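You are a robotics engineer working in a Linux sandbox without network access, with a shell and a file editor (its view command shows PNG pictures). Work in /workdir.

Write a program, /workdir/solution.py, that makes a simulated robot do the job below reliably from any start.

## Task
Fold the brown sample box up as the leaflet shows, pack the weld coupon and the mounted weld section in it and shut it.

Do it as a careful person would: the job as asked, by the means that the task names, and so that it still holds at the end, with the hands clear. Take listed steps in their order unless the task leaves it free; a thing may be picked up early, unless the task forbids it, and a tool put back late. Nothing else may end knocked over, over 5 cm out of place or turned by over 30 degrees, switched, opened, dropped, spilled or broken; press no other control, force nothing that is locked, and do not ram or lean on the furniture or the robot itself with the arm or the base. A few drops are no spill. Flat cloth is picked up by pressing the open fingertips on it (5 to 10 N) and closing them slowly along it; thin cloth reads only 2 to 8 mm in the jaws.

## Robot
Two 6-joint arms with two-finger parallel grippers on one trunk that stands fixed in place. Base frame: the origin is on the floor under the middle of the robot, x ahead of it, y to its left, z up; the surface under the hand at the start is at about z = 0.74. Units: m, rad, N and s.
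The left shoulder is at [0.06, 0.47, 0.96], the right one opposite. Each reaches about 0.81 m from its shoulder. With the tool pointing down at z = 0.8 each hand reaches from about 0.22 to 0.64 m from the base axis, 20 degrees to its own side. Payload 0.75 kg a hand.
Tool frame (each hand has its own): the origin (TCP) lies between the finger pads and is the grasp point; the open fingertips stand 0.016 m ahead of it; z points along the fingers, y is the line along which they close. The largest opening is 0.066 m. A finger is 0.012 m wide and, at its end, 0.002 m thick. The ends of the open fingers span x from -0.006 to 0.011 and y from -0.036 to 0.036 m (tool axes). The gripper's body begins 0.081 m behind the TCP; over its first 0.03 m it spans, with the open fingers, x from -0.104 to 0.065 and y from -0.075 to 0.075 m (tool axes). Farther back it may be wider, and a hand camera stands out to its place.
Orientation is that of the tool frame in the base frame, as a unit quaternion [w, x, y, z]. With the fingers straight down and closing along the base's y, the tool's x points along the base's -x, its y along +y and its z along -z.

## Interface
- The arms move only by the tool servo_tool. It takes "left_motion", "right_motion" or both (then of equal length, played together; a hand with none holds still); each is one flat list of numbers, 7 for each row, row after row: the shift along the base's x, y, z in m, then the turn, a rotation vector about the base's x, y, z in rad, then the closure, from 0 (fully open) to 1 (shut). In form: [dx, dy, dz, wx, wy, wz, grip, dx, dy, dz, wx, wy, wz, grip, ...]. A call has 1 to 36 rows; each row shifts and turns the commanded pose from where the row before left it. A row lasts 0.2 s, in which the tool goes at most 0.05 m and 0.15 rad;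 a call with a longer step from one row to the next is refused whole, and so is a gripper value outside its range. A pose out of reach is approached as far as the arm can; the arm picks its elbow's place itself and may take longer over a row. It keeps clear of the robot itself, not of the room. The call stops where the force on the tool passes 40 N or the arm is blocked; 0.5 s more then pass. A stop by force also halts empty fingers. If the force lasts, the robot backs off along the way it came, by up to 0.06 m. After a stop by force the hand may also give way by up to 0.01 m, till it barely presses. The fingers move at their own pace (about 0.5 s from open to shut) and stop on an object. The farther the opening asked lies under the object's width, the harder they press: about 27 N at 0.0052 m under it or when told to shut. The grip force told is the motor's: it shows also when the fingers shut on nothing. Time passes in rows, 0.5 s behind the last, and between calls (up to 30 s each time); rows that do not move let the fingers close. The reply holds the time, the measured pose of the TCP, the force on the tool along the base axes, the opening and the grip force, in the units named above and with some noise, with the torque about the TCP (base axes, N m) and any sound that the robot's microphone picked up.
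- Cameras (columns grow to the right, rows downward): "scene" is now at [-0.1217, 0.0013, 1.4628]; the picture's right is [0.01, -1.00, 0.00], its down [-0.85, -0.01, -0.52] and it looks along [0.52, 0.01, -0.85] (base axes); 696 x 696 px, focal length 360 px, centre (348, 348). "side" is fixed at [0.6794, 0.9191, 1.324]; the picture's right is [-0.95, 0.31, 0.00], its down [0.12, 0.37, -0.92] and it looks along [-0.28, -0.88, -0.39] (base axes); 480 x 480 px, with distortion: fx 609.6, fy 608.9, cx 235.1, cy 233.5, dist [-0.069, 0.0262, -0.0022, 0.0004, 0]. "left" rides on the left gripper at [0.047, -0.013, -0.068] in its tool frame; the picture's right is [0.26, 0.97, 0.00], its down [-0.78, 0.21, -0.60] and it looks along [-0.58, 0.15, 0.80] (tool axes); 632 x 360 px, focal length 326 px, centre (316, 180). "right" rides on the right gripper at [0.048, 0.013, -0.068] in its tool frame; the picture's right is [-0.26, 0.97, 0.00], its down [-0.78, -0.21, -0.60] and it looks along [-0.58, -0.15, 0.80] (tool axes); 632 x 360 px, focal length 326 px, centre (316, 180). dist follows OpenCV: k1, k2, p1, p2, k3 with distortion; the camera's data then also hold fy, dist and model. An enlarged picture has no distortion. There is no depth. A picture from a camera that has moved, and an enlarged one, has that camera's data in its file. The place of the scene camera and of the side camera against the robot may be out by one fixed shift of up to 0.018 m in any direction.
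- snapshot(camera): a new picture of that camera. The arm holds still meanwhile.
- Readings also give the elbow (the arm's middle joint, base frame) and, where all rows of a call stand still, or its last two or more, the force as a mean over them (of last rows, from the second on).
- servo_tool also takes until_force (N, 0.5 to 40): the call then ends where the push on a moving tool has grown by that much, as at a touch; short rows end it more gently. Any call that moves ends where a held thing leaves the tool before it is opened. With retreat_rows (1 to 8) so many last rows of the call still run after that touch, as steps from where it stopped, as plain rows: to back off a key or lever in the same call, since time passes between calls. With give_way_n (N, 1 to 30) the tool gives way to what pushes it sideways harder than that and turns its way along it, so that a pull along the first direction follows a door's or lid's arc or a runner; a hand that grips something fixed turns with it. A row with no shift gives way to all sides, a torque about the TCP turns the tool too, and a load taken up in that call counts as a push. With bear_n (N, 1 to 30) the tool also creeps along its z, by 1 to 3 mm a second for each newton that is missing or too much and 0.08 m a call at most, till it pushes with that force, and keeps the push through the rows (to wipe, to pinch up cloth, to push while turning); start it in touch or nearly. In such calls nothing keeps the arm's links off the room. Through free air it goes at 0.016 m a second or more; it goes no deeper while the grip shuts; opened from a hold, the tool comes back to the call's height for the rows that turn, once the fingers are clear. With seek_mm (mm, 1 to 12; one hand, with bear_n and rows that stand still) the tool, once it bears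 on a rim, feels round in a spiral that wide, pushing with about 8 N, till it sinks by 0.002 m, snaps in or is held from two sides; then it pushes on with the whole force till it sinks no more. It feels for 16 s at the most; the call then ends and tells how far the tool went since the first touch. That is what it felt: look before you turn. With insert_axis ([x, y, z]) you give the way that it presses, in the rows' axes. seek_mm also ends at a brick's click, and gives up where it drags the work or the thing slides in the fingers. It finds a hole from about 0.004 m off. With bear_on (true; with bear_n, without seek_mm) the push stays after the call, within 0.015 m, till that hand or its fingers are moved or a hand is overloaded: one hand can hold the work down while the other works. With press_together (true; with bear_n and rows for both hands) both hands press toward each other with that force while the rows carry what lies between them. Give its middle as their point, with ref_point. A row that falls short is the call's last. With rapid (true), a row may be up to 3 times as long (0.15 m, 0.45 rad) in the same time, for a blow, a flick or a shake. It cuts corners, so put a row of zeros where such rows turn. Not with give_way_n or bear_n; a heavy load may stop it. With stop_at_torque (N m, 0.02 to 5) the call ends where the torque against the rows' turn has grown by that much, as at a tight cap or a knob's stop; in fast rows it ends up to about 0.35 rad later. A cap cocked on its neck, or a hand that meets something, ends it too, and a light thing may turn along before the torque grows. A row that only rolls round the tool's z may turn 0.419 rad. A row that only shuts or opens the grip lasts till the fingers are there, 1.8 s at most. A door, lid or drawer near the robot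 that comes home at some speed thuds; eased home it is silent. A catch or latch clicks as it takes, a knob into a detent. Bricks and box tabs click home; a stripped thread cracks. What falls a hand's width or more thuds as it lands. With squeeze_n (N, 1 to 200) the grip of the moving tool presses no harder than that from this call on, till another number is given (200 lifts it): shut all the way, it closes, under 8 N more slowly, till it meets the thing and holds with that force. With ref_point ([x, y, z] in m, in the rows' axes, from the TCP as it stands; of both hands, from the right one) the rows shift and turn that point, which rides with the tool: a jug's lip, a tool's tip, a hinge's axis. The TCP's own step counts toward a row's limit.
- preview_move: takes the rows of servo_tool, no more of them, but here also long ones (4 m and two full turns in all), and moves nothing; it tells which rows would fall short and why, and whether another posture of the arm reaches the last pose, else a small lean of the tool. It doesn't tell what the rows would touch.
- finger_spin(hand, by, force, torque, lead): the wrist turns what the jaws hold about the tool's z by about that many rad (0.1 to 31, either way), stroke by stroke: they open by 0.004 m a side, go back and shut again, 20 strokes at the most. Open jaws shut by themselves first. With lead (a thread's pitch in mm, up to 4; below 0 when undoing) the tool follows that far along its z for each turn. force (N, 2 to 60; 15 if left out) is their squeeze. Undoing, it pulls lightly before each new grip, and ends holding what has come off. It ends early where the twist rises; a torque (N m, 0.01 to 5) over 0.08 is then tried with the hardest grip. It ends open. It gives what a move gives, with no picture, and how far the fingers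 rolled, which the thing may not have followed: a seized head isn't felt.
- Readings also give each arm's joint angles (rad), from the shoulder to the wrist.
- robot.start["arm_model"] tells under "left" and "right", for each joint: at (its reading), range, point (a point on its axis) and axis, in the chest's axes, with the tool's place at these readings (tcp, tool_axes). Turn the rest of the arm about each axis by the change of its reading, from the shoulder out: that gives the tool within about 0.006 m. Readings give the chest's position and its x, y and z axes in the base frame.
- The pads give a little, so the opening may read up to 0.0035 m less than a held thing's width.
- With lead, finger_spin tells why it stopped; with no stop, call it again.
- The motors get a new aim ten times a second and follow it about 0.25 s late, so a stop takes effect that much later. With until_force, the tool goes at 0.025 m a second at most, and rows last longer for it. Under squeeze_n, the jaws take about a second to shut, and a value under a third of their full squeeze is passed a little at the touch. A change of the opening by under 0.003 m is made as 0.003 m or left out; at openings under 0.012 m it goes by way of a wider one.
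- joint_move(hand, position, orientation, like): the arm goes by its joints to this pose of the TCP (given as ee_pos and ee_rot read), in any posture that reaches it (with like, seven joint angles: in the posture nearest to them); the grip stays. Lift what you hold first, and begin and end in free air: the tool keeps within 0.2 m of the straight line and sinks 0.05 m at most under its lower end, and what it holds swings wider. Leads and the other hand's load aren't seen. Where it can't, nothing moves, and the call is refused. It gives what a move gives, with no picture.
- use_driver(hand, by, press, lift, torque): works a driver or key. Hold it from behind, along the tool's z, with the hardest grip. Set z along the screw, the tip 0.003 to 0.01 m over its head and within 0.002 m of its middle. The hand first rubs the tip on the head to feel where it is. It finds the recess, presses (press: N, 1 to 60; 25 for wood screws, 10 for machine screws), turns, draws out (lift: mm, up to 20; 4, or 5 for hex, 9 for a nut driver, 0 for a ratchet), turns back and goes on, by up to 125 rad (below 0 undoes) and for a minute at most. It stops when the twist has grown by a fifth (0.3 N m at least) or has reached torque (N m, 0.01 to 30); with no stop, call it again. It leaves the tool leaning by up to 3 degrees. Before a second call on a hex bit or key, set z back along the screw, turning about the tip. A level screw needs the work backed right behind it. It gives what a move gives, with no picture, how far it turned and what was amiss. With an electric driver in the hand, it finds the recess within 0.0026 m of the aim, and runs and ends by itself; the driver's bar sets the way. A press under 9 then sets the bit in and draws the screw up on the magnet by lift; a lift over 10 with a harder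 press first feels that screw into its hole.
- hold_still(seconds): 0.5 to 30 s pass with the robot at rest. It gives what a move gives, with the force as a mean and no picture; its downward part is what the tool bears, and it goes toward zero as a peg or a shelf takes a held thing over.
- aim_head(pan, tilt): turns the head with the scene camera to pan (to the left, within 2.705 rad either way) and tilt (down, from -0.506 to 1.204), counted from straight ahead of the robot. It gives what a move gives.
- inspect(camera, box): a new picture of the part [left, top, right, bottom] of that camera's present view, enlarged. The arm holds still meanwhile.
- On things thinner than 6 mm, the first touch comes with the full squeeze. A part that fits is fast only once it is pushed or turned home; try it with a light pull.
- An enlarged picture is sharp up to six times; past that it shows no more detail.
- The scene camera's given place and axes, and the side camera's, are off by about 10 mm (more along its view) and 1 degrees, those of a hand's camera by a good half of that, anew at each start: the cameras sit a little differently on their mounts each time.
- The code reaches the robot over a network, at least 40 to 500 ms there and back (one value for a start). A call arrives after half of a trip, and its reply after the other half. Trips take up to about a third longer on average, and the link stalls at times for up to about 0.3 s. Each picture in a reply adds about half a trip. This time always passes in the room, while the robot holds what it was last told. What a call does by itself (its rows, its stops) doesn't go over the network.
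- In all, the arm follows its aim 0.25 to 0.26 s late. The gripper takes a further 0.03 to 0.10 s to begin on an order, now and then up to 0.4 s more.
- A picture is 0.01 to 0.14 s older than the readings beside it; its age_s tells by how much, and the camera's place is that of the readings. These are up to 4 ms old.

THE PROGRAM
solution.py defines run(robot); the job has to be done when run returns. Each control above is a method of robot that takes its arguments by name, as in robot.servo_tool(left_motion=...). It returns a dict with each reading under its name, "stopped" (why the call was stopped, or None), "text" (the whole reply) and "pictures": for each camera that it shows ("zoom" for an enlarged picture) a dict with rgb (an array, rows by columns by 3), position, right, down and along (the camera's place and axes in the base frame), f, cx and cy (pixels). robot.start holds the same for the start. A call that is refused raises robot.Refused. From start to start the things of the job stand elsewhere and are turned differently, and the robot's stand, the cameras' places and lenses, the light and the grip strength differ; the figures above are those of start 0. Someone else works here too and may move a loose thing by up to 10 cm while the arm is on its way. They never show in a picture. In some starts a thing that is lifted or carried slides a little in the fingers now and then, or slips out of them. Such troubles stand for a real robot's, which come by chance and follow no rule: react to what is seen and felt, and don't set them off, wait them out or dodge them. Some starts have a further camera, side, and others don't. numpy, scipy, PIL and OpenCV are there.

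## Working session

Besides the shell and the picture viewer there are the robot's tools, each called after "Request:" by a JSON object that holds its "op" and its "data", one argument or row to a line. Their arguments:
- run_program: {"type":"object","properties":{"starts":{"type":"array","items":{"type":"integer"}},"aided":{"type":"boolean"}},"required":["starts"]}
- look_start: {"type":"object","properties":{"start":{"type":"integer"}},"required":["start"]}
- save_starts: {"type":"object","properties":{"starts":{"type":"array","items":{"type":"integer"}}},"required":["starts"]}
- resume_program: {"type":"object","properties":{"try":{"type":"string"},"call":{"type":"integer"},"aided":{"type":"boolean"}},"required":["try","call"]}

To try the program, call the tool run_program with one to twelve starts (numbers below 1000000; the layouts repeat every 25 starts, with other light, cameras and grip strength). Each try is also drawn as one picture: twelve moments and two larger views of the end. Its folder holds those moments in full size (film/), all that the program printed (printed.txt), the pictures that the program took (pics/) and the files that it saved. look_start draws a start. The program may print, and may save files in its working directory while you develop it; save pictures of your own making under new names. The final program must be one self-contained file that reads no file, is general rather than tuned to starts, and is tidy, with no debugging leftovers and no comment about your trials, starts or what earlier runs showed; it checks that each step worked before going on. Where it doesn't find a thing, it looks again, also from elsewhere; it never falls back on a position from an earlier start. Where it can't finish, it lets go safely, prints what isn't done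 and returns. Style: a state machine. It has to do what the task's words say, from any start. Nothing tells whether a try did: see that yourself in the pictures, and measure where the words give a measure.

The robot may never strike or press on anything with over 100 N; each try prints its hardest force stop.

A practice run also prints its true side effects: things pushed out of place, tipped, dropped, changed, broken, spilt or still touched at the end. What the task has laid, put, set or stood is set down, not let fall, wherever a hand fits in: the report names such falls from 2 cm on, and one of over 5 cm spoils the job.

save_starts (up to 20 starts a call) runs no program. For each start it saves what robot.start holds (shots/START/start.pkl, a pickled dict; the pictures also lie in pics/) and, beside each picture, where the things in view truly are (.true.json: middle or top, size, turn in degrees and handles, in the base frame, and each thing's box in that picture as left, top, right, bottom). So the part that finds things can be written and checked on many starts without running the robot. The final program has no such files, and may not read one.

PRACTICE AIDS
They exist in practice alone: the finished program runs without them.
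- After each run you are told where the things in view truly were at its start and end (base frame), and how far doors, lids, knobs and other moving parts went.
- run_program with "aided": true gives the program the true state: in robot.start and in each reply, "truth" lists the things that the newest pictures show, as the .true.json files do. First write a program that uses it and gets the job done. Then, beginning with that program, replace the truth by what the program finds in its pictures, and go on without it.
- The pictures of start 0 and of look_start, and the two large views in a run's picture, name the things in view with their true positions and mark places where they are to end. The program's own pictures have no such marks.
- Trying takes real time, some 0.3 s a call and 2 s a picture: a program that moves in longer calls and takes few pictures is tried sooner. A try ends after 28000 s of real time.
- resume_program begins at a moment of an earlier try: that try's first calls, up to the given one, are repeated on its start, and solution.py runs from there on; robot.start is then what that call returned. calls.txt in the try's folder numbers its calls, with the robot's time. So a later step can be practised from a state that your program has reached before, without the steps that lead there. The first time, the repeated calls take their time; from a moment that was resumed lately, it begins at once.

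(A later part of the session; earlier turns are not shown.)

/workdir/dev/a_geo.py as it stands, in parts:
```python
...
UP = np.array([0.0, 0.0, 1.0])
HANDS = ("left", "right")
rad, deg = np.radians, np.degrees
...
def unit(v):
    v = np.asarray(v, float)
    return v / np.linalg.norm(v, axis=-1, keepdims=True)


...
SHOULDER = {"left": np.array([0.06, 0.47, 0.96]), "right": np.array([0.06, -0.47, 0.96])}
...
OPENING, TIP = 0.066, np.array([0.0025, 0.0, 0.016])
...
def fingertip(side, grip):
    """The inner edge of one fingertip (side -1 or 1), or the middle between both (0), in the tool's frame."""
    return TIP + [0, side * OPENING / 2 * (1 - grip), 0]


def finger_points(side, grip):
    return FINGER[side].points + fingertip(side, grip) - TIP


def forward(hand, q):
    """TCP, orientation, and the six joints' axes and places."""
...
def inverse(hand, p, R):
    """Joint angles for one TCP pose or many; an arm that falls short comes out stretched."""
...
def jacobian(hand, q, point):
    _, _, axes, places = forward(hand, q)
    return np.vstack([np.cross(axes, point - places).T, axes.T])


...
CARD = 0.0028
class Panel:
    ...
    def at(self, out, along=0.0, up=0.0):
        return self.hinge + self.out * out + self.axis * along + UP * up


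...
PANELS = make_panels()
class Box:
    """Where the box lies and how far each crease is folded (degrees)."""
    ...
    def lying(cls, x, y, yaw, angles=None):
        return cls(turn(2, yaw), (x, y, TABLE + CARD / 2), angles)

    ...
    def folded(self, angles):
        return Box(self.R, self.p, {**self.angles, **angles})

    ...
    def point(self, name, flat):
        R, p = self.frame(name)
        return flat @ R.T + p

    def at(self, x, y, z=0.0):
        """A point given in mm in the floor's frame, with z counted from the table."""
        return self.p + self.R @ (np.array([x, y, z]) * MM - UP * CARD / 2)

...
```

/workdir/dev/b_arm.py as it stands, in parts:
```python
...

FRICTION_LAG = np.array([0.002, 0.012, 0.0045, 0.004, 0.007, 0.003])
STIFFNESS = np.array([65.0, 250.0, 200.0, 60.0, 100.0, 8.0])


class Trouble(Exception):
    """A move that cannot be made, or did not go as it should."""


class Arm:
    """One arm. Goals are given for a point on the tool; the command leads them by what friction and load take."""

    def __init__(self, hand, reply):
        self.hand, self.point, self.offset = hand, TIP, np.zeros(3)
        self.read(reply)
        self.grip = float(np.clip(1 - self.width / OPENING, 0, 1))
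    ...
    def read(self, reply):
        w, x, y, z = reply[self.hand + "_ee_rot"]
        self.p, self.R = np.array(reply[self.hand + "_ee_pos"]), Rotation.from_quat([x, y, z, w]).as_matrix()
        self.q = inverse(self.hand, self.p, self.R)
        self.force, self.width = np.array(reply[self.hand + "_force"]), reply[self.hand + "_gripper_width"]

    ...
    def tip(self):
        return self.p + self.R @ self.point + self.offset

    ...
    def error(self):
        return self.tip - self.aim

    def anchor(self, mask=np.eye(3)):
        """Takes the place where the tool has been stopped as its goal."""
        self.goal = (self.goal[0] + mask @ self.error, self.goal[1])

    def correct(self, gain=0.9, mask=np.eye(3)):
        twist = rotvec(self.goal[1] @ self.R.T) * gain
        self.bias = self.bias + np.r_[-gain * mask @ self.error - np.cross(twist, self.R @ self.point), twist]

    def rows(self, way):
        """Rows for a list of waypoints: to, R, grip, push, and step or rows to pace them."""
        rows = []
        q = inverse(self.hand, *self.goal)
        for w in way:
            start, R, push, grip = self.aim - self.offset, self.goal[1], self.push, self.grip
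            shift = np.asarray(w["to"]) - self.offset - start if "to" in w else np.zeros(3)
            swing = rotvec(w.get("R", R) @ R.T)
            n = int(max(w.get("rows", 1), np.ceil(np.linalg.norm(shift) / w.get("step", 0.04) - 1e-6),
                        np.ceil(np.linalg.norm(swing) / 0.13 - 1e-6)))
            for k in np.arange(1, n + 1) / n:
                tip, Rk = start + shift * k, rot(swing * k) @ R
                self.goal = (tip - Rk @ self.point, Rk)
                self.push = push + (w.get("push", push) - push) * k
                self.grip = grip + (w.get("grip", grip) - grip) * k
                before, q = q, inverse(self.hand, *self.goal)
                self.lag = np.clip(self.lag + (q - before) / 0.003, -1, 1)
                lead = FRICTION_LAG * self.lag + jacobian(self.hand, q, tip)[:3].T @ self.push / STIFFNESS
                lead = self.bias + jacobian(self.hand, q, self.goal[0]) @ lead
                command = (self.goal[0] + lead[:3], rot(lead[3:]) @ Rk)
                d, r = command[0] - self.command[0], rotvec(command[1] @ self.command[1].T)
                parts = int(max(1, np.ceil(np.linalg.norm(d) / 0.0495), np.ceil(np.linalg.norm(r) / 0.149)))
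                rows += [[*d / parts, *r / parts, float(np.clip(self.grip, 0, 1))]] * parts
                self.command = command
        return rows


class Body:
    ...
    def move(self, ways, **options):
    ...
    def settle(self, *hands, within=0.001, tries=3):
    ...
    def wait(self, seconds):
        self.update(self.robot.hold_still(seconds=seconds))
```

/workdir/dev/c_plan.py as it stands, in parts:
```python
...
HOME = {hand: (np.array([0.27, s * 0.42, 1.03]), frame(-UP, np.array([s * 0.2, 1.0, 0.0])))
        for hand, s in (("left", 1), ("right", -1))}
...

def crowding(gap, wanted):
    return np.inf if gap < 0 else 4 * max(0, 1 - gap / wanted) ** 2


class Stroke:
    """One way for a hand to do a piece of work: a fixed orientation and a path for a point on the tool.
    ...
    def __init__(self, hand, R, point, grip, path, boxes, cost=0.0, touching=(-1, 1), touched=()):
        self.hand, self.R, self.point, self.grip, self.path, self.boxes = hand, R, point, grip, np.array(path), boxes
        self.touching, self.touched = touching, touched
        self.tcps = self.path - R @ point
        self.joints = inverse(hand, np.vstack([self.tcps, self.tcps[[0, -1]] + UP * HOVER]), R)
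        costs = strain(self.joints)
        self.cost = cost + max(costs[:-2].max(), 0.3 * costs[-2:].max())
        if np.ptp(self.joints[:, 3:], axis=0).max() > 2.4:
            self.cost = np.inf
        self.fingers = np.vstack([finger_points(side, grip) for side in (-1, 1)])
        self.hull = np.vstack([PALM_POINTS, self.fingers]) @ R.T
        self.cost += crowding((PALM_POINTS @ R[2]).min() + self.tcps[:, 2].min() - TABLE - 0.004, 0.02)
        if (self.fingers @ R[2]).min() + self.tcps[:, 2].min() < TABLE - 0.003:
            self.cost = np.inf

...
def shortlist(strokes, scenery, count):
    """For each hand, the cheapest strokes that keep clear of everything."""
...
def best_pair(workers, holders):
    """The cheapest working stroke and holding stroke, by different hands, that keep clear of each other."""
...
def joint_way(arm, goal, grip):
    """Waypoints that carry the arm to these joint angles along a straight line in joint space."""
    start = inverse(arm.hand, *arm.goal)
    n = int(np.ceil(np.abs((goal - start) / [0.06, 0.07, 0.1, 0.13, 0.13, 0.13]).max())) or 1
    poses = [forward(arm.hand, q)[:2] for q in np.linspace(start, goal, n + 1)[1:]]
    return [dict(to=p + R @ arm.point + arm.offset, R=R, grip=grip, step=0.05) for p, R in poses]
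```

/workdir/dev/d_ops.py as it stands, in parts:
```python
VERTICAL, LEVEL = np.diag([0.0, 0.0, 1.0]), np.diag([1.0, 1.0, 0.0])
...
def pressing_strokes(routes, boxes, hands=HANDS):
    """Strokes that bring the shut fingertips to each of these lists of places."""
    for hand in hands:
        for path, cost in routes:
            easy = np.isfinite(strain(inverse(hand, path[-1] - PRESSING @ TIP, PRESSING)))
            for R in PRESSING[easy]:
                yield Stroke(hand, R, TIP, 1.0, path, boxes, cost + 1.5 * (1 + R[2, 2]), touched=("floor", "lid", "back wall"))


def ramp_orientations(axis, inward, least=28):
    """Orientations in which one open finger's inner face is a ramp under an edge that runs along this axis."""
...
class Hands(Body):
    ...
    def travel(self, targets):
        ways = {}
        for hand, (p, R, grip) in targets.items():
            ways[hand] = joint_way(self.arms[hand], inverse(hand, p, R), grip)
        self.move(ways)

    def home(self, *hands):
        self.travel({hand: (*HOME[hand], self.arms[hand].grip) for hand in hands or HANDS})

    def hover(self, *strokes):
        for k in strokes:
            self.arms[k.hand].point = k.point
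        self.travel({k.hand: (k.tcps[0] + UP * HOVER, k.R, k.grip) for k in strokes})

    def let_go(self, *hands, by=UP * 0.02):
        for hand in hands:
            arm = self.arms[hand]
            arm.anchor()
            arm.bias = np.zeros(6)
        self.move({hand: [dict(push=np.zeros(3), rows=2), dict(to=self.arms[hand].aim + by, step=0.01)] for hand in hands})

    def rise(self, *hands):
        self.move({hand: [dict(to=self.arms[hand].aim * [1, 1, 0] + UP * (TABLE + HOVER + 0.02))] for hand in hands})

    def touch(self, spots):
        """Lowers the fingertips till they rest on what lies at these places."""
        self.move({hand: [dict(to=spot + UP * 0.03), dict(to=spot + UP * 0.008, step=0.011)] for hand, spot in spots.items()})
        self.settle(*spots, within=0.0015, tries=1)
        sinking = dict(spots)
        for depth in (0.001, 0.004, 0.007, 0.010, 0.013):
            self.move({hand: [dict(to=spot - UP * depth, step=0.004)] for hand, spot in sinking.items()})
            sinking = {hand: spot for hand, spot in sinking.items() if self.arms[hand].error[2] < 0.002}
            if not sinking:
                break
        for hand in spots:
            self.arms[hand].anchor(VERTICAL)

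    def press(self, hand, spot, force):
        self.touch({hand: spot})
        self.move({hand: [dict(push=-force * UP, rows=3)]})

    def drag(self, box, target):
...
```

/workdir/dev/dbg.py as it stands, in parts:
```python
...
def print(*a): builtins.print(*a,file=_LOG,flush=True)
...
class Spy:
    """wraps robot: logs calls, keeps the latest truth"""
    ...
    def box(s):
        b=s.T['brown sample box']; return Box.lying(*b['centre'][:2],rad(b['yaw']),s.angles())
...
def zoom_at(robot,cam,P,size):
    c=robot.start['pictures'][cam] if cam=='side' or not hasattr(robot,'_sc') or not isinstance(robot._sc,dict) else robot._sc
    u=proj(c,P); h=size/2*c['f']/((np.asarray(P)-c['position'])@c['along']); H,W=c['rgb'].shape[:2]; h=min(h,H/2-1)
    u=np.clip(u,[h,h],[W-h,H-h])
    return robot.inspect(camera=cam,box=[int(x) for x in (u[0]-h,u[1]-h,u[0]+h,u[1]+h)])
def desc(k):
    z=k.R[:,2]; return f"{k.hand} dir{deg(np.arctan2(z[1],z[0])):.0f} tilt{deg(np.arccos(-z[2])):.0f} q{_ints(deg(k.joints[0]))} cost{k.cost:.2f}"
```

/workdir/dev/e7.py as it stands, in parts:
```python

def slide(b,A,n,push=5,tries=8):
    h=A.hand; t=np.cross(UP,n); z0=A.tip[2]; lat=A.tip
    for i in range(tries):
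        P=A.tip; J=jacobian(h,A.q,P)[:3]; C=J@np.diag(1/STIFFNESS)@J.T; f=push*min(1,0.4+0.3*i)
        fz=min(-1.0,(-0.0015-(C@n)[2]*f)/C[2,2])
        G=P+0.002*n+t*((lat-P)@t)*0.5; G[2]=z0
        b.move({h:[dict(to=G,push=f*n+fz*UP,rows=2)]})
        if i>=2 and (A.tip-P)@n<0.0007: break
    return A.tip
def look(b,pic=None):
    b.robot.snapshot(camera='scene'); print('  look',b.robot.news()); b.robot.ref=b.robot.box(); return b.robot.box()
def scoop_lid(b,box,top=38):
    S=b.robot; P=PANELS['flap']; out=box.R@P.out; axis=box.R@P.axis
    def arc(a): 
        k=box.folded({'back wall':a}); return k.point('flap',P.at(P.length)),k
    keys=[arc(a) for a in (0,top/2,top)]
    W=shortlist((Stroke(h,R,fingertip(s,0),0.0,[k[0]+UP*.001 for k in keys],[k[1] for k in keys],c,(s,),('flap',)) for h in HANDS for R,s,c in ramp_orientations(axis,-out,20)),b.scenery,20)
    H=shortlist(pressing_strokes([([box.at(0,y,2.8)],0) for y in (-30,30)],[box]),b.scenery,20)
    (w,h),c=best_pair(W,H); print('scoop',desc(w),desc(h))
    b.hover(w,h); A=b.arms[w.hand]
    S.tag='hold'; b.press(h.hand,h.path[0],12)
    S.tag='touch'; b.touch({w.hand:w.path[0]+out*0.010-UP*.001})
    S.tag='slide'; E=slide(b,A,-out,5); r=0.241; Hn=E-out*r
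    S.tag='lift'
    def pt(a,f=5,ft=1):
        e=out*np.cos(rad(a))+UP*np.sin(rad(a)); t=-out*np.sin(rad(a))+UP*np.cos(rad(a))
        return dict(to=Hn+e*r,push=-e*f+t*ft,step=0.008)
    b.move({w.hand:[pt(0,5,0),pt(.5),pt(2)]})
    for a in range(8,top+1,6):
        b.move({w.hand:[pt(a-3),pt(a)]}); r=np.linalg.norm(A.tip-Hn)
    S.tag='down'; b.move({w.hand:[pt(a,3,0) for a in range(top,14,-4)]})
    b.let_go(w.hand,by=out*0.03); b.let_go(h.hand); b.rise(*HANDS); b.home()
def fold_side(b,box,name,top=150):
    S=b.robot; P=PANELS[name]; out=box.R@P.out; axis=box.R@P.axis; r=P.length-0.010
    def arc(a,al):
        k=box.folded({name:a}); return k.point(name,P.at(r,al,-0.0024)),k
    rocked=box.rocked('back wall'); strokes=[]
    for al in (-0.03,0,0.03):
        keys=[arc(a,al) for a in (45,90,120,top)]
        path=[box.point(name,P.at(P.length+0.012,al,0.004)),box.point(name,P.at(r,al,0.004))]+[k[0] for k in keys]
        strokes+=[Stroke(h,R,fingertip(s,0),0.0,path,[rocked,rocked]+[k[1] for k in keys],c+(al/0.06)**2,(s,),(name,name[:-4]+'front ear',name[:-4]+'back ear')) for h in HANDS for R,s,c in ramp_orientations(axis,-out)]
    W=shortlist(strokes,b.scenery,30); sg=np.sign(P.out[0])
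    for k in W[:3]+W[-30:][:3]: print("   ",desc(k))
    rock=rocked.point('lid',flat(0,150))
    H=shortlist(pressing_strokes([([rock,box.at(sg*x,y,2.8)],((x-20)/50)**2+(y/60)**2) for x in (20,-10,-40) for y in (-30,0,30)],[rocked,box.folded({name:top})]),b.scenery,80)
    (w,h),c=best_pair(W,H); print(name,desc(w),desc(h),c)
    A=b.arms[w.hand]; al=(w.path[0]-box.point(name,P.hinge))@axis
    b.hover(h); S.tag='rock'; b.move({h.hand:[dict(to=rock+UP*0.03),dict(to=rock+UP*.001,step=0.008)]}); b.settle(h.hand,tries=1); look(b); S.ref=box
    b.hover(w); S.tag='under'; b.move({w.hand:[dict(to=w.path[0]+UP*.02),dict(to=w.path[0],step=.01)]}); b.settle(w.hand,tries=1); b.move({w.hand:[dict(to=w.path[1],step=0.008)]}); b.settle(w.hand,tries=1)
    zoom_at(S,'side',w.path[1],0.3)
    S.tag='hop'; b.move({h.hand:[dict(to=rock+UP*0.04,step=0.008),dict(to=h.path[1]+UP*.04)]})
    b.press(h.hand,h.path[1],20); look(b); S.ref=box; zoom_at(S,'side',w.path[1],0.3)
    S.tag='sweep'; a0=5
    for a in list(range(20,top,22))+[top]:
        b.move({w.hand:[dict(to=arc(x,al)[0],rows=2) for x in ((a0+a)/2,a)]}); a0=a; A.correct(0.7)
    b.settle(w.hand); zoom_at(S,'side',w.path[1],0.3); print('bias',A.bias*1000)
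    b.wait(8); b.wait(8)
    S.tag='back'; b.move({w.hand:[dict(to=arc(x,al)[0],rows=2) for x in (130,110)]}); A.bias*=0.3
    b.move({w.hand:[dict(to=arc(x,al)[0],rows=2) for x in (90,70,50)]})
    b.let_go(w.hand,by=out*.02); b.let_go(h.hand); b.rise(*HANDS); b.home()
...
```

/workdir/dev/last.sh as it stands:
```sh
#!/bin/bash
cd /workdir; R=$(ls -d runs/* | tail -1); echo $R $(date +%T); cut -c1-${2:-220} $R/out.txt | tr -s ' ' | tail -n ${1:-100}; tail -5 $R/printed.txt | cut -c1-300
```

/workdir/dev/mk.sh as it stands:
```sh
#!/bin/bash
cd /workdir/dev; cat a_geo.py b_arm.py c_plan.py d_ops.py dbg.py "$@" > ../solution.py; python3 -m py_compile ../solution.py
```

```bash
cd /workdir/dev && python3 - <<'E'
s=open('b_arm.py').read()
s=s.replace('''FRICTION_LAG = np.array([0.002, 0.012, 0.0045, 0.004, 0.007, 0.003])
STIFFNESS = np.array([65.0, 250.0, 200.0, 60.0, 100.0, 8.0])
''','''STIFFNESS = np.array([65.0, 250.0, 200.0, 60.0, 100.0, 8.0])
SAG = np.array([0.0, 2.07, 1.8, 10.5, 3.5, 0.0]) * 1e-3
STICTION = np.array([1.5, 4.7, 6.3, 2.5, 2.4, 1.9]) * 1e-3
LOAD_STICTION = np.array([0.0, 0.96, 0.0, 0.0, 0.0, 0.0]) * 1e-3


def weight_torque(hand, q):
    _, R, axes, places = forward(hand, q)
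    elbow, wrist = places[2], places[3]
    links = ((0.3 * SHOULDER[hand] + 0.7 * elbow, 0.9, 2), ((elbow + wrist) / 2, 1.2, 3), (wrist + R[:, 2] * 0.09, 0.9, 6))
    return sum(np.sum(axes * np.cross(centre - places, -UP * 9.81 * mass), 1) * (np.arange(6) < joints)
               for centre, mass, joints in links)
''')
s=s.replace('''                lead = FRICTION_LAG * self.lag + jacobian(self.hand, q, tip)[:3].T @ self.push / STIFFNESS
                lead = self.bias + jacobian(self.hand, q, self.goal[0]) @ lead
''','''                if "heading" in w:
                    motion = np.linalg.pinv(jacobian(self.hand, q, tip), 0.01) @ np.r_[w["heading"], 0, 0, 0]
                    self.lag = np.clip(motion * 2, -1, 1)
                weight = weight_torque(self.hand, q)
                lead = ((STICTION + LOAD_STICTION * abs(weight)) * self.lag - SAG * weight
                        + jacobian(self.hand, q, tip)[:3].T @ self.push / STIFFNESS)
                lead = self.bias + jacobian(self.hand, q, self.goal[0]) @ lead
''')
s=s.replace('''    def anchor(self''','''    def register(self):
        """In free air, takes what is left of the error as a mistake about the pose that the robot was commanded to."""
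        self.command = (self.command[0] + self.p - self.goal[0], self.command[1] @ self.goal[1].T @ self.R)
        self.goal = (self.p, self.R)

    def anchor(self''')
# register keeps lead: command moves with the goal
open('b_arm.py','w').write(s)
s=open('c_plan.py').read()
s=s.replace('''def crowding(''','''def overhang(R, side, grip):
    """How far the lowest corner of a fingertip lies under its inner edge."""
    points = np.vstack([finger_points(s, grip) for s in ((side,) if side else (-1, 1))])
    return (fingertip(side, grip) @ R[2]) - (points @ R[2]).min()


def crowding(''')
s=s.replace("TABLE - 0.003:","TABLE - 0.001:")
open('c_plan.py','w').write(s)
s=open('d_ops.py').read()
s=s.replace('''yield Stroke(hand, R, TIP, 1.0, path, boxes,''','''yield Stroke(hand, R, TIP, 1.0, path + UP * overhang(R, 0, 1.0), boxes,''')
s=s.replace('''        self.travel({hand: (*HOME[hand], self.arms[hand].grip) for hand in hands or HANDS})
''','''        hands = hands or HANDS
        self.travel({hand: (*HOME[hand], self.arms[hand].grip) for hand in hands})
        for hand in hands:
            if np.linalg.norm(self.arms[hand].error) > 0.004:
                self.register(hand)

    def register(self, hand):
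        arm = self.arms[hand]
        q = inverse(hand, *HOME[hand])
        self.move({hand: joint_way(arm, q - 0.06, arm.grip) + [dict(to=HOME[hand][0] + HOME[hand][1] @ arm.point + arm.offset, R=HOME[hand][1], rows=2)]})
        arm.register()
''')
s=s.replace('''        for depth in (0.001, 0.004, 0.007, 0.010, 0.013):
            self.move({hand: [dict(to=spot - UP * depth, step=0.004)] for hand, spot in sinking.items()})
            sinking = {hand: spot for hand, spot in sinking.items() if self.arms[hand].error[2] < 0.002}
            if not sinking:
                break
        for hand in spots:
            self.arms[hand].anchor(VERTICAL)
''','''        for depth in np.arange(-0.003, 0.013, 0.0025):
            before = {hand: self.arms[hand].tip[2] for hand in sinking}
            self.move({hand: [dict(to=spot - UP * depth, step=0.004, heading=-UP)] for hand, spot in sinking.items()})
            sinking = {hand: spot for hand, spot in sinking.items()
                       if self.arms[hand].error[2] < 0.0015 or before[hand] - self.arms[hand].tip[2] > 0.001}
            if not sinking:
                break
        for hand in spots:
            self.arms[hand].anchor(VERTICAL)
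''')
s=s.replace("dict(push=-force * UP, rows=3)","dict(push=-force * UP, rows=3, heading=-UP)")
s=s.replace("[dict(push=np.zeros(3), rows=2), dict(to=self.arms[hand].aim + by","[dict(push=np.zeros(3), rows=2, heading=unit(by)), dict(to=self.arms[hand].aim + by")
open('d_ops.py','w').write(s)
s=open('e7.py').read()
a=s.index('def slide'); b=s.index('def look')
s=s[:a]+'''def slide(b,A,n,push=5,tries=8):
    h=A.hand; t=np.cross(UP,n); z0=A.tip[2]; lat=A.tip
    b.move({h:[dict(push=-1.5*UP,heading=UP,rows=2)]})
    for i in range(tries):
        P=A.tip; f=push*min(1,0.35+0.25*i)
        G=P+0.002*n+t*((lat-P)@t)*0.5; G[2]=z0
        b.move({h:[dict(to=G,push=f*n-1.5*UP,rows=2,heading=n)]})
        if i>=3 and (A.tip-P)@n<0.0007: break
    return A.tip
'''+s[b:]
s=s.replace("[k[0]+UP*.001 for k in keys]","[k[0]+UP*(overhang(R,s,0)-CARD/2) for k in keys]").replace("out*0.010-UP*.001","out*0.008")
s=s.replace('''        path=[box.point(name,P.at(P.length+0.012,al,0.004)),box.point(name,P.at(r,al,0.004))]+[k[0] for k in keys]
        strokes+=[Stroke(h,R,fingertip(s,0),0.0,path,''','''        path=lambda d:[box.point(name,P.at(P.length+0.012,al,0.003+d)),box.point(name,P.at(r,al,0.003+d))]+[k[0] for k in keys]
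        strokes+=[Stroke(h,R,fingertip(s,0),0.0,path(overhang(R,s,0)),''')
s=s.replace("dict(to=rock+UP*.001,step=0.008)","dict(to=h.path[0]+UP*.003,step=0.008)")
s=s.replace('''    for k in W[:3]+W[-30:][:3]: print("   ",desc(k))\n''','')
open('e7.py','w').write(s)
E
./mk.sh e7.py;  python3 fake.py 10 .461 .0 152 back_wall=14 2>&1 | tail -5 | cut -c1-200; grep -v '^[0-9]' /tmp/fake/out.txt | cut -c1-200|grep -v look
```

```text
drag left dir0 tilt0 q[-46 57 56 0 67 134] cost0.00 right dir0 tilt0 q[40 38 89 0 53 40] cost0.00
scoop right dir75 tilt50 q[11 26 147 110 47 -73] cost0.02 left dir-60 tilt15 q[-45 56 59 -5 51 -42] cost0.05
right side left dir-75 tilt50 q[-40 34 121 -124 32 28] cost1.11 right dir90 tilt30 q[35 35 107 54 31 -71] cost0.20 3.163911297249058
bias [-4.786  2.843 -7.401 12.247 13.048 -2.133]
left side right dir105 tilt50 q[22 69 41 53 72 134] cost0.94 left dir-60 tilt30 q[-62 65 44 1 41 61] cost0.60 1.5950599526675275
bias [ -2.708  -2.255 -10.754 -14.17   12.541  -0.697]
cpu 8.5543172
```

Request:
{"op": "run_program", "data": {
  "starts": [10],
  "aided": true
}}

```text
start 10: the program ran to its end; ended at 250 s after 129 calls; force stops 0; side effects: none; picture: runs/017_start10/film.png
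truly, at the start (base frame, m): brown sample box middle [0.433, -0.084, 0.741], turned 180.0 degrees; weld coupon middle [0.434, 0.28, 0.749], turned 43.0 degrees; brown sample box inside top [0.433, -0.085, 0.743], turned 180.0 degrees; mounted weld section middle [0.581, 0.296, 0.749], turned -99.0 degrees; brown sample box right side middle [0.317, -0.084, 0.741], turned to 0.0 degrees (shut 90.0, open 0.0); brown sample box right back ear middle [0.318, -0.189, 0.741], turned to 0.0 degrees (shut 90.0, open 0.0); brown sample box right front ear middle [0.318, 0.024, 0.741], turned to -0.0 degrees (shut 90.0, open 0.0); brown sample box back wall middle [0.433, -0.19, 0.741], turned to -0.0 degrees (shut 90.0, open 0.0); brown sample box front wall middle [0.433, 0.022, 0.741], turned to -0.0 degrees (shut 90.0, open 0.0); brown sample box wall top middle [0.433, 0.049, 0.741], turned to -0.0 degrees (shut 90.0, open 0.0); brown sample box inner wall middle [0.433, 0.076, 0.741], turned to 0.0 degrees (shut 90.0, open 0.0); brown sample box right lid wing middle [0.328, -0.293, 0.741], turned to 0.0 degrees (shut 90.0, open 0.0); brown sample box left side middle [0.549, -0.084, 0.741], turned to 0.0 degrees (shut 90.0, open 0.0); brown sample box lid middle [0.433, -0.29, 0.741], turned to 0.0 degrees (shut 90.0, open 0.0); brown sample box left back ear middle [0.549, -0.189, 0.741], turned to 0.0 degrees (shut 90.0, open 0.0); brown sample box left front ear middle [0.549, 0.024, 0.741], turned to -0.0 degrees (shut 90.0, open 0.0)
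truly, at the end (base frame, m): brown sample box middle [0.446, -0.006, 0.742], turned 156.0 degrees; weld coupon middle [0.434, 0.28, 0.749], turned 43.0 degrees; brown sample box inside top [0.446, -0.007, 0.743], turned 156.0 degrees; mounted weld section middle [0.581, 0.296, 0.749], turned -99.0 degrees; brown sample box lid flap middle [0.325, -0.28, 0.767], turned to 1.0 degrees (shut 90.0, open 0.0); brown sample box lid middle [0.363, -0.193, 0.753], turned to 8.4 degrees (shut 90.0, open 0.0); brown sample box left lid wing middle [0.458, -0.239, 0.753], turned to 0.1 degrees (shut 90.0, open 0.0); brown sample box right lid wing middle [0.265, -0.153, 0.753], turned to 0.1 degrees (shut 90.0, open 0.0); brown sample box right front ear middle [0.385, 0.139, 0.742], turned to 0.1 degrees (shut 90.0, open 0.0)
truly, parts that move: brown sample box right side turns from 90 (shut) to 0 (open) degrees: 0 at the start, 0 to 0.1 on the way, 0.1 at the end; brown sample box right back ear turns from 90 (shut) to 0 (open) degrees: 0 at the start, 0 to 0.1 on the way, 0.1 at the end; brown sample box right front ear turns from 90 (shut) to 0 (open) degrees: -0 at the start, -0 to 0.2 on the way, 0.1 at the end; brown sample box back wall turns from 90 (shut) to 0 (open) degrees: -0 at the start, -1 to 12.6 on the way, -0 at the end; brown sample box front wall turns from 90 (shut) to 0 (open) degrees: -0 at the start, -0 to 0.2 on the way, 0.1 at the end; brown sample box wall top turns from 90 (shut) to 0 (open) degrees: -0 at the start, -0 to -0 on the way, -0 at the end; brown sample box inner wall turns from 90 (shut) to 0 (open) degrees: 0 at the start, 0 to 0 on the way, -0 at the end; brown sample box right lid wing turns from 90 (shut) to 0 (open) degrees: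 0 at the start, 0 to 0.1 on the way, 0.1 at the end
```

```bash
/workdir/dev/last.sh 140 150 | grep -v '^ *[~^]'
```

```text
runs/017_start10 22:14:46
1 l[268 421 280] e[1 0 6] F[3 -1 2] | r[268 -419 283] e[0 1 9] F[4 1 2] box=(433,-84,180.0,0) 
2 l[269 420 280] e[1 -1 6] F[1 0 0] 
3 r[269 -421 283] e[1 -1 9] F[0 1 2] 
 look 
drag left dir-90 tilt15 q[-53 56 58 -11 54 -47] cost0.05 right dir0 tilt0 q[19 36 98 0 46 19] cost0.00
5 l[43 -55 114] e[3 0 1] F[5 -7 0] | r[-39 239 113] e[1 -1 0] F[4 2 0] 
6 l[43 -56 11] e[3 -1 0] F[1 0 2] | r[-39 239 11] e[1 -1 1] F[0 0 2] 
7 l[42 -56 8] e[2 -1 -3] F[5 -7 1] | r[-38 239 9] e[2 -1 -2] F[2 0 2] 
8 l[39 -54 6] e[-1 1 0] F[0 0 1] | r[-41 238 5] e[-1 -2 0] F[-1 -2 1] 
9 l[38 -53 6] e[-2 2 2] F[0 0 1] | r[-41 239 3] e[-1 -1 0] F[1 0 3] 
10 r[-41 239 3] e[-1 -1 2] F[2 0 6] 
11 l[40 -55 2] e[0 0 -4] F[-2 2 3] | r[-41 239 3] e[-1 -1 0] F[-2 0 10] 
12 l[25 -81 2] e[-1 0 0] F[-5 7 1] | r[-19 223 3] e[0 2 0] F[-6 -1 2] box=(437,-69,175.0,0) 
13 l[10 -105 2] e[-2 0 0] F[-5 7 0] | r[5 201 3] e[1 1 0] F[-5 -1 0] box=(442,-50,170.0,0) 
14 l[-5 -129 2] e[-2 0 0] F[-6 6 0] | r[26 176 3] e[0 2 0] F[-6 -1 2] box=(447,-32,164.0,0) 
15 l[-20 -152 2] e[-2 -1 0] F[-6 6 0] | r[50 145 3] e[2 -1 0] F[-4 -2 0] box=(452,-12,159.0,0) 
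16 l[-20 -153 22] e[-1 -1 0] F[-4 4 -4] | r[51 144 24] e[1 -2 0] F[-1 -1 -3] 
17 l[-19 -154 131] e[1 -2 1] F[-1 0 -3] | r[52 144 130] e[1 -1 0] F[1 0 -3] 
18 l[166 -505 273] e[0 0 -1] F[-3 1 1] | r[166 334 274] e[1 -3 0] F[-3 -1 1] 
 look 
scoop right dir75 tilt50 q[4 27 143 100 47 -72] cost0.01 left dir-60 tilt15 q[-47 56 59 -4 51 -44] cost0.05
20 r[2 321 112] e[2 -1 0] F[-2 0 2] | l[3 -28 114] e[3 2 0] F[7 -3 0] 
21 hold l[3 -28 12] e[3 2 0] F[-1 1 2] 
22 hold l[3 -31 8] e[3 -1 -4] F[5 -3 1] 
23 hold l[-2 -30 8] e[-2 0 1] F[1 -1 1] 
24 hold l[-1 -30 5] e[-1 0 1] F[3 0 1] 
25 hold l[-2 -30 3] e[-2 0 1] F[1 0 2] 
26 hold l[-1 -30 3] e[-1 0 3] F[5 -3 3] box=(452,-12,158.0,0) 
27 hold l[-2 -30 3] e[-2 0 0] F[2 -1 17] 
28 touch r[2 330 10] e[2 -1 0] F[2 1 2] 
29 touch r[1 330 10] e[1 -1 0] F[2 2 1] 
30 touch r[0 330 5] e[0 -1 0] F[2 1 3] 
31 touch r[0 330 3] e[0 0 1] F[4 5 9] 
32 touch r[0 330 3] e[0 0 3] F[4 8 16] 
33 slide r[0 331 3] e[0 0 1] F[-3 -1 -3] 
34 slide r[0 327 4] e[0 -1 1] F[2 1 1] 
35 slide r[0 324 4] e[0 -1 1] F[3 5 2] 
36 slide r[0 324 3] e[0 2 1] F[3 12 9] 
37 slide r[0 324 3] e[0 2 1] F[5 12 10] box=(452,-12,159.0,0) 
38 lift r[-1 323 12] e[-1 0 0] F[-3 6 -5] lid=1.5 
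39 lift r[-1 320 38] e[-1 -1 1] F[-3 5 -4] bw=3.7 lid=5.2 
40 lift r[-1 315 62] e[-1 -1 1] F[0 7 -3] bw=6.6 lid=8.7 fl=1.7 
41 lift r[-1 306 87] e[0 -1 2] F[0 5 -3] bw=9.6 lid=12.4 fl=2.8 box=(453,-12,159.0,0) 
42 lift r[0 296 109] e[0 -1 1] F[0 5 -4] bw=11.1 lid=17.4 
43 lift r[0 282 131] e[0 -2 1] F[0 2 -3] bw=12.4 lid=23.4 
44 lift r[1 267 149] e[1 -2 0] F[0 2 -2] lid=29.8 box=(453,-11,159.0,0) 
45 down r[-1 308 76] e[0 2 0] F[-1 6 5] bw=0.0 lid=20.5 
46 down r[1 336 77] e[2 -2 1] F[-3 -2 -4] lid=8.1 fl=1.1 
47 down l[-1 -32 20] e[1 -1 -2] F[-4 2 -2] box=(452,-10,159.0,0) 
48 down l[-2 -32 130] e[1 -1 0] F[0 0 -3] | r[2 337 131] e[3 -1 1] F[1 -1 -5] 
49 down l[328 -337 273] e[1 0 -1] F[-4 0 1] | r[10 475 275] e[2 -1 1] F[1 0 -2] 
 look 
right side left dir-75 tilt50 q[-45 34 120 -130 30 23] cost0.90 right dir90 tilt15 q[38 35 101 20 36 82] cost0.30 3.6119241077417215
51 down r[1 149 117] e[1 -1 0] F[2 4 1] 
52 rock r[3 151 9] e[3 2 -1] F[1 4 4] 
53 rock r[3 150 9] e[3 1 -1] F[3 4 2] 
 look 
55 rock l[154 -30 118] e[2 0 0] F[2 -2 1] 
56 under l[154 -30 9] e[2 0 0] F[4 -1 2] 
57 under l[152 -29 8] e[0 1 -1] F[3 -1 2] 
58 under l[131 -29 7] e[1 1 -2] F[4 -1 2] box=(461,-14,156.0,0) 
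59 under l[130 -30 6] e[0 0 -3] F[4 -2 0] 
61 hop r[19 26 46] e[-1 -4 2] F[4 6 0] bw=-1.0 lid=7.1 box=(462,-15,156.0,0) 
62 hop r[20 27 15] e[0 -3 2] F[-1 -2 2] 
63 hop r[22 30 10] e[2 0 -2] F[1 0 1] 
64 hop r[20 31 7] e[0 1 0] F[2 3 2] 
65 hop r[20 31 6] e[0 1 1] F[3 7 6] bw=0.0 
66 hop r[20 29 6] e[0 -1 4] F[3 8 9] box=(463,-14,156.0,0) 
67 hop r[19 29 5] e[-1 -1 0] F[0 -1 24] box=(463,-14,155.0,0) 
 look 
70 sweep l[126 -30 13] e[-2 0 1] F[0 -1 -3] 
71 sweep l[122 -29 25] e[1 1 0] F[1 0 -4] 
72 sweep l[111 -30 35] e[1 0 0] F[-1 1 -4] 
73 sweep l[97 -31 39] e[1 -1 0] F[4 -2 2] 
74 sweep l[81 -30 38] e[-1 0 0] F[4 -1 2] 
75 sweep l[69 -31 32] e[0 -1 0] F[5 -1 2] 
76 sweep l[60 -29 22] e[0 1 0] F[4 -2 2] 
77 sweep l[59 -32 21] e[-1 -2 -2] F[3 0 0] 
78 sweep l[59 -31 22] e[-1 -1 -1] F[2 -1 1] 
79 sweep l[58 -30 23] e[-1 0 0] F[1 -1 1] 
bias [ 0.63 -1.755 3.791 -9.195 -2.991 2.166]
81 sweep 
82 sweep 
83 back l[80 -29 41] e[-1 1 3] F[-5 2 -4] 
84 back l[118 -29 32] e[0 1 2] F[-2 0 -2] 
85 back l[138 -30 31] e[1 -1 -1] F[-5 2 -5] 
86 back r[19 28 25] e[0 -1 0] F[0 -2 -3] box=(463,-14,156.0,0) 
87 back l[139 -29 129] e[1 -1 -1] F[0 -1 -3] | r[20 28 131] e[0 -1 1] F[0 -1 -4] 
88 back l[331 -369 276] e[-1 0 2] F[-4 0 1] | r[26 447 275] e[1 -2 1] F[-3 -3 2] 
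 look 
left side right dir105 tilt50 q[22 71 37 53 73 131] cost1.41 left dir-90 tilt42 q[-54 71 37 -36 42 -33] cost1.53 2.9427003490076746
90 back l[3 151 116] e[3 2 0] F[9 -6 0] 
91 rock l[2 151 11] e[2 1 1] F[6 -5 3] 
92 rock l[0 151 9] e[0 1 -1] F[-4 2 0] 
 look 
94 rock r[-150 29 119] e[2 -1 1] F[7 7 1] 
95 under r[-150 30 11] e[2 0 3] F[6 8 3] 
96 under r[-150 28 10] e[1 -2 2] F[2 2 2] 
97 under r[-134 29 10] e[-4 -1 2] F[-9 -9 -3] box=(452,-8,156.0,0) 
98 under r[-132 30 10] e[-2 0 2] F[-9 -7 -2] lid=8.2 box=(450,-8,156.0,0) 
100 hop l[-25 -35 43] e[-5 -5 -1] F[-9 3 -4] box=(448,-7,156.0,0) 
101 hop l[-24 -34 11] e[-4 -4 -1] F[4 -1 3] 
102 hop l[-21 -30 10] e[-1 0 -2] F[4 -1 2] 
103 hop l[-20 -29 9] e[0 1 1] F[3 -1 2] 
104 hop l[-19 -29 5] e[1 1 1] F[6 -1 2] box=(447,-7,156.0,0) 
105 hop l[-19 -29 2] e[1 1 0] F[6 -2 3] 
106 hop l[-20 -28 2] e[0 2 2] F[7 -2 5] 
107 hop l[-20 -28 2] e[0 2 0] F[0 1 23] 
 look 
110 sweep r[-130 31 10] e[-2 1 -2] F[-7 -7 -4] 
111 sweep r[-118 29 23] e[3 -1 -3] F[-8 -8 -3] 
112 sweep r[-109 30 35] e[1 0 0] F[-7 -9 -4] 
113 sweep r[-96 30 39] e[1 0 0] F[-7 -7 -3] 
114 sweep r[-82 30 38] e[0 0 0] F[-7 -7 -3] 
115 sweep r[-69 30 32] e[0 0 0] F[-6 -7 -4] 
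116 sweep r[-60 30 26] e[0 0 4] F[-3 -2 0] 
117 sweep r[-60 29 25] e[-1 -1 2] F[-1 -2 0] 
118 sweep r[-59 31 22] e[1 1 -1] F[3 4 1] 
119 sweep r[-59 30 22] e[0 0 -1] F[4 6 3] 
bias [-0.899 -1.281 -7.281 -5.642 11.438 4.551]
121 sweep 
122 sweep 
123 back r[-79 30 31] e[2 0 -7] F[4 6 2] 
124 back r[-116 30 28] e[2 0 -1] F[6 7 3] 
125 back r[-135 30 30] e[1 1 1] F[6 6 2] 
126 back l[-20 -29 21] e[0 0 -1] F[-9 2 -4] box=(446,-6,156.0,0) 
127 back l[-19 -27 130] e[1 1 0] F[-1 1 -3] | r[-135 30 131] e[1 0 1] F[-2 -2 -3] 
128 back l[356 -319 275] e[1 -1 1] F[-3 -1 1] | r[33 424 274] e[1 0 0] F[-3 -4 1] 
 look 
cpu 6.319734583
```

```bash
cd /workdir/dev
python3 - <<'E'
s=open('e7.py').read()
a=s.index('def scoop_lid')
open('x_common.py','w').write(s[:a])
E
cat > e9.py <<'E'
def fold_over(b,box,name,top=150,f=9,hold=22,ft=3):
    S=b.robot; P=PANELS[name]; out=box.R@P.out; axis=box.R@P.axis; L=P.length; r=L-0.010
    def arc(a,al):
        k=box.folded({name:a}); return k.point(name,P.at(r,al,-0.0024)),k
    strokes=[]
    for al in (-0.03,0,0.03):
        keys=[arc(a,al) for a in (45,90,120,top)]
        path=lambda d:[box.point(name,P.at(L+0.007,al,d-CARD/2))]+[k[0] for k in keys]
        strokes+=[Stroke(h,R,fingertip(s,0),0.0,path(overhang(R,s,0)),[box]+[k[1] for k in keys],c+(al/0.06)**2,(s,),(name,name[:-4]+'front ear',name[:-4]+'back ear')) for h in HANDS for R,s,c in ramp_orientations(axis,-out)]
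    W=shortlist(strokes,b.scenery,30); sg=np.sign(P.out[0])
    H=shortlist(pressing_strokes([([box.at(sg*x,y,2.8)],((x-20)/50)**2+(y/60)**2) for x in (20,-10,-40) for y in (-30,0,30)],[box.folded({name:top})]),b.scenery,80)
    (w,h),c=best_pair(W,H); print(name,desc(w),desc(h),c)
    A=b.arms[w.hand]; al=(w.path[0]-box.point(name,P.hinge))@axis
    S.quiet=True; b.hover(w,h); b.press(h.hand,h.path[0],hold); b.touch({w.hand:w.path[0]}); S.quiet=False
    S.tag='slide'; E=slide(b,A,-out,f); Hn=E-out*L; R=L
    def pt(a,f,ft):
        e=out*np.cos(rad(a))+UP*np.sin(rad(a)); t=-out*np.sin(rad(a))+UP*np.cos(rad(a))
        return dict(to=Hn+e*R,push=-e*f+t*ft,step=0.004)
    S.tag='lift'; b.move({w.hand:[pt(0,f,0),pt(2,f,ft/3),pt(5,f,ft/2)]})
    for a in (15,30,45):
        b.move({w.hand:[pt(a-5,f,ft),pt(a,f,ft)]}); R=np.linalg.norm(A.tip-Hn)
    zoom_at(S,'side',E,0.25)
    S.tag='down'; b.move({w.hand:[pt(a,f/2,0) for a in (35,25)]}); b.let_go(w.hand,by=out*.015); look(b); S.ref=box
    low=E+UP*0.002
    S.tag='under'; b.move({w.hand:[dict(to=low+out*0.012,step=0.01)]}); b.move({w.hand:[dict(to=low-out*0.009,step=0.008)]})
    S.tag='sweep'; a0=10
    for a in list(range(30,top,30))+[top]:
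        b.move({w.hand:[dict(to=arc(x,al)[0],rows=2) for x in ((a0+a)/2,a)]}); a0=a; A.correct(0.7)
    b.settle(w.hand); zoom_at(S,'side',w.path[1],0.25); print('bias',A.bias*1000)
    b.wait(4); b.wait(12)
    S.tag='back'; b.move({w.hand:[dict(to=arc(x,al)[0],rows=2) for x in (130,110)]}); A.bias*=0.3
    b.move({w.hand:[dict(to=arc(x,al)[0],rows=2) for x in (90,70,50)]})
    S.quiet=True; b.let_go(w.hand,by=out*.02); b.let_go(h.hand); b.rise(*HANDS); b.home()
def run(robot):
    S=Spy(robot); S.quiet=True; b=Hands(S); b.home(); box=look(b)
    b.drag(box,Box.lying(0.47,0.01,rad(148))); box=look(b)
    fold_over(b,box,'right side'); box=look(b)
    fold_over(b,box,'left side'); box=look(b)
E
./mk.sh x_common.py e9.py;  python3 fake.py 10 .461 .0 152 2>&1 | tail -5 | cut -c1-200
```

```text
(no output)
```

Request:
{"op": "run_program", "data": {
  "starts": [10],
  "aided": true
}}

```text
start 10: the program ran to its end; ended at 216 s after 109 calls; force stops 0; side effects: none; picture: runs/018_start10/film.png
truly, at the start (base frame, m): brown sample box middle [0.433, -0.084, 0.741], turned 180.0 degrees; weld coupon middle [0.434, 0.28, 0.749], turned 43.0 degrees; brown sample box inside top [0.433, -0.085, 0.743], turned 180.0 degrees; mounted weld section middle [0.581, 0.296, 0.749], turned -99.0 degrees; brown sample box right side middle [0.317, -0.084, 0.741], turned to 0.0 degrees (shut 90.0, open 0.0); brown sample box right back ear middle [0.318, -0.189, 0.741], turned to 0.0 degrees (shut 90.0, open 0.0); brown sample box right front ear middle [0.318, 0.024, 0.741], turned to -0.0 degrees (shut 90.0, open 0.0); brown sample box back wall middle [0.433, -0.19, 0.741], turned to -0.0 degrees (shut 90.0, open 0.0); brown sample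 box front wall middle [0.433, 0.022, 0.741], turned to -0.0 degrees (shut 90.0, open 0.0); brown sample box wall top middle [0.433, 0.049, 0.741], turned to -0.0 degrees (shut 90.0, open 0.0); brown sample box inner wall middle [0.433, 0.076, 0.741], turned to 0.0 degrees (shut 90.0, open 0.0); brown sample box right lid wing middle [0.328, -0.293, 0.741], turned to 0.0 degrees (shut 90.0, open 0.0); brown sample box left side middle [0.549, -0.084, 0.741], turned to 0.0 degrees (shut 90.0, open 0.0); brown sample box lid middle [0.433, -0.29, 0.741], turned to 0.0 degrees (shut 90.0, open 0.0); brown sample box left back ear middle [0.549, -0.189, 0.741], turned to 0.0 degrees (shut 90.0, open 0.0); brown sample box left front ear middle [0.549, 0.024, 0.741], turned to -0.0 degrees (shut 90.0, open 0.0)
truly, at the end (base frame, m): brown sample box middle [0.462, -0.004, 0.742], turned 157.0 degrees; weld coupon middle [0.434, 0.28, 0.749], turned 43.0 degrees; brown sample box inside top [0.461, -0.005, 0.743], turned 157.0 degrees; mounted weld section middle [0.581, 0.296, 0.749], turned -99.0 degrees; brown sample box lid flap middle [0.345, -0.282, 0.742], turned to 0.1 degrees (shut 90.0, open 0.0); brown sample box lid middle [0.382, -0.194, 0.742], turned to -0.0 degrees (shut 90.0, open 0.0); brown sample box right lid wing middle [0.284, -0.156, 0.742], turned to 0.1 degrees (shut 90.0, open 0.0); brown sample box left lid wing middle [0.478, -0.237, 0.742], turned to 0.1 degrees (shut 90.0, open 0.0); brown sample box right front ear middle [0.397, 0.14, 0.742], turned to 0.0 degrees (shut 90.0, open 0.0); brown sample box back wall middle [0.421, -0.101, 0.742], turned to 0.0 degrees (shut 90.0, open 0.0)
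truly, parts that move: brown sample box right side turns from 90 (shut) to 0 (open) degrees: 0 at the start, 0 to 2.6 on the way, 0.1 at the end; brown sample box right back ear turns from 90 (shut) to 0 (open) degrees: 0 at the start, 0 to 0.3 on the way, 0.3 at the end; brown sample box right front ear turns from 90 (shut) to 0 (open) degrees: -0 at the start, -0 to -0 on the way, 0 at the end; brown sample box back wall turns from 90 (shut) to 0 (open) degrees: -0 at the start, -0 to 0.1 on the way, 0 at the end; brown sample box front wall turns from 90 (shut) to 0 (open) degrees: -0 at the start, -0 to 0.1 on the way, 0.1 at the end; brown sample box wall top turns from 90 (shut) to 0 (open) degrees: -0 at the start, -0 to -0 on the way, -0 at the end; brown sample box inner wall turns from 90 (shut) to 0 (open) degrees: 0 at the start, 0 to 0 on the way, -0 at the end; brown sample box right lid wing turns from 90 (shut) to 0 (open) degrees: 0 at the start, 0 to 0.1 on the way, 0.1 at the end
```

```bash
/workdir/dev/last.sh 140 150 | grep -v '^ *[~^]'
```

```text
runs/018_start10 22:30:37
 look box=(433,-84,180.0,0)
drag left dir-90 tilt15 q[-53 56 58 -11 54 -47] cost0.05 right dir0 tilt0 q[19 36 98 0 46 19] cost0.00
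 look box=(463,-5,157.0,0)
right side right dir15 tilt35 q[70 45 86 -49 39 34] cost2.22 left dir-120 tilt30 q[-37 62 52 -33 66 -88] cost0.46 2.7826776521030903
35 slide r[149 29 1] e[2 -1 0] F[0 -7 -3] box=(463,-6,157.0,0) 
36 slide r[135 30 1] e[-11 1 0] F[2 -3 -2] 
37 slide r[134 28 1] e[1 -1 0] F[7 -3 0] 
38 slide r[134 28 2] e[1 0 1] F[9 5 0] box=(464,-6,157.0,0) 
39 slide r[133 28 2] e[2 0 1] F[9 5 0] 
40 lift r[133 28 4] e[0 0 -2] F[9 -1 -4] Rs=2.6 
41 lift r[82 35 15] e[-50 7 1] F[1 -3 -4] Rs=0.5 box=(465,-6,157.0,0) 
42 lift r[53 39 8] e[-45 11 -2] F[1 4 0] 
43 lift r[66 40 19] e[-44 12 -7] F[-1 -5 -4] 
45 down r[89 35 10] e[-21 7 -4] F[-1 2 3] 
46 down r[106 35 10] e[1 0 0] F[-1 -7 -4] 
 look 
48 under r[147 29 4] e[2 1 0] F[-1 6 2] 
49 under r[133 28 4] e[9 -1 0] F[3 -4 0] 
50 sweep r[128 31 18] e[2 1 -1] F[0 -7 -4] 
51 sweep r[114 33 30] e[1 3 -3] F[0 0 -3] 
52 sweep r[95 28 40] e[1 -2 1] F[0 -1 -3] 
53 sweep r[73 29 37] e[-1 -1 1] F[1 7 2] 
54 sweep r[60 30 22] e[1 0 0] F[1 6 3] 
bias [ 2.859 -0.241 1.577 4.452 -4.906 -9.543]
56 sweep 
57 sweep 
58 back r[80 29 39] e[-1 -1 1] F[0 -6 -3] 
59 back r[119 31 29] e[1 1 0] F[-1 0 2] 
 look box=(463,-5,157.0,0)
left side right dir105 tilt50 q[23 72 35 53 73 131] cost1.51 left dir-90 tilt30 q[-42 60 54 -30 49 95] cost0.20 3.8103903071619247
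75 slide r[-146 31 12] e[0 1 0] F[-3 -4 -2] 
76 slide r[-145 32 12] e[-1 2 1] F[-12 -9 -3] 
77 slide r[-111 15 13] e[32 -15 1] F[-4 -4 -1] 
78 slide r[-64 3 13] e[45 -18 1] F[-7 -9 -2] 
79 slide r[-28 4 12] e[34 -12 1] F[-8 -7 -1] box=(463,-4,157.0,0) 
80 slide r[22 3 12] e[48 -13 1] F[-3 -7 0] 
81 slide r[77 6 11] e[53 -10 0] F[-3 -7 -1] 
82 slide r[129 12 11] e[49 -5 0] F[-2 -6 -2] 
83 slide r[181 20 8] e[51 0 -4] F[-1 -6 -3] 
84 lift r[218 22 8] e[37 1 -4] F[-3 -6 -3] ["right hand out of reach, approached as far as the arm can: row 12 (row 12: the arm would meet the robot'
85 lift r[218 22 8] e[35 1 -12] F[-3 -5 -4] 
86 lift r[218 22 9] e[-1 1 -5] F[-1 -6 -5] ["right hand out of reach, approached as far as the arm can: row 1 (row 1: the arm would meet the robot's 
87 lift r[218 21 15] e[-3 0 -1] F[-2 -7 -5] 
89 down r[191 19 15] e[-26 -1 1] F[0 4 3] 
90 down r[133 11 23] e[-43 -8 8] F[1 4 3] 
 look 
92 under r[126 12 18] e[-43 -8 8] F[0 4 2] 
93 under r[146 12 18] e[-44 -8 8] F[-3 -6 -3] 
94 sweep r[-147 23 20] e[-21 -7 1] F[7 8 2] ['right hand out of reach, approached as far as the arm can: row 8 (row 8: joint 2 at its end (1 is at th
95 sweep r[-114 30 19] e[-1 0 -15] F[-8 -8 -4] Lbe=1.2 
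96 sweep r[-94 29 35] e[-1 -1 -5] F[-7 -7 -4] 
97 sweep r[-75 30 35] e[0 0 -1] F[-7 -7 -4] 
98 sweep r[-60 29 23] e[0 -1 0] F[-4 -4 -2] 
bias [-17.039 1.269 13.44 -9.787 12.743 -1.905]
100 sweep 
101 sweep 
102 back r[-79 30 37] e[1 0 -2] F[2 4 1] 
103 back r[-128 26 19] e[-10 -4 -10] F[8 7 2] 
 look box=(462,-4,157.0,0)
```

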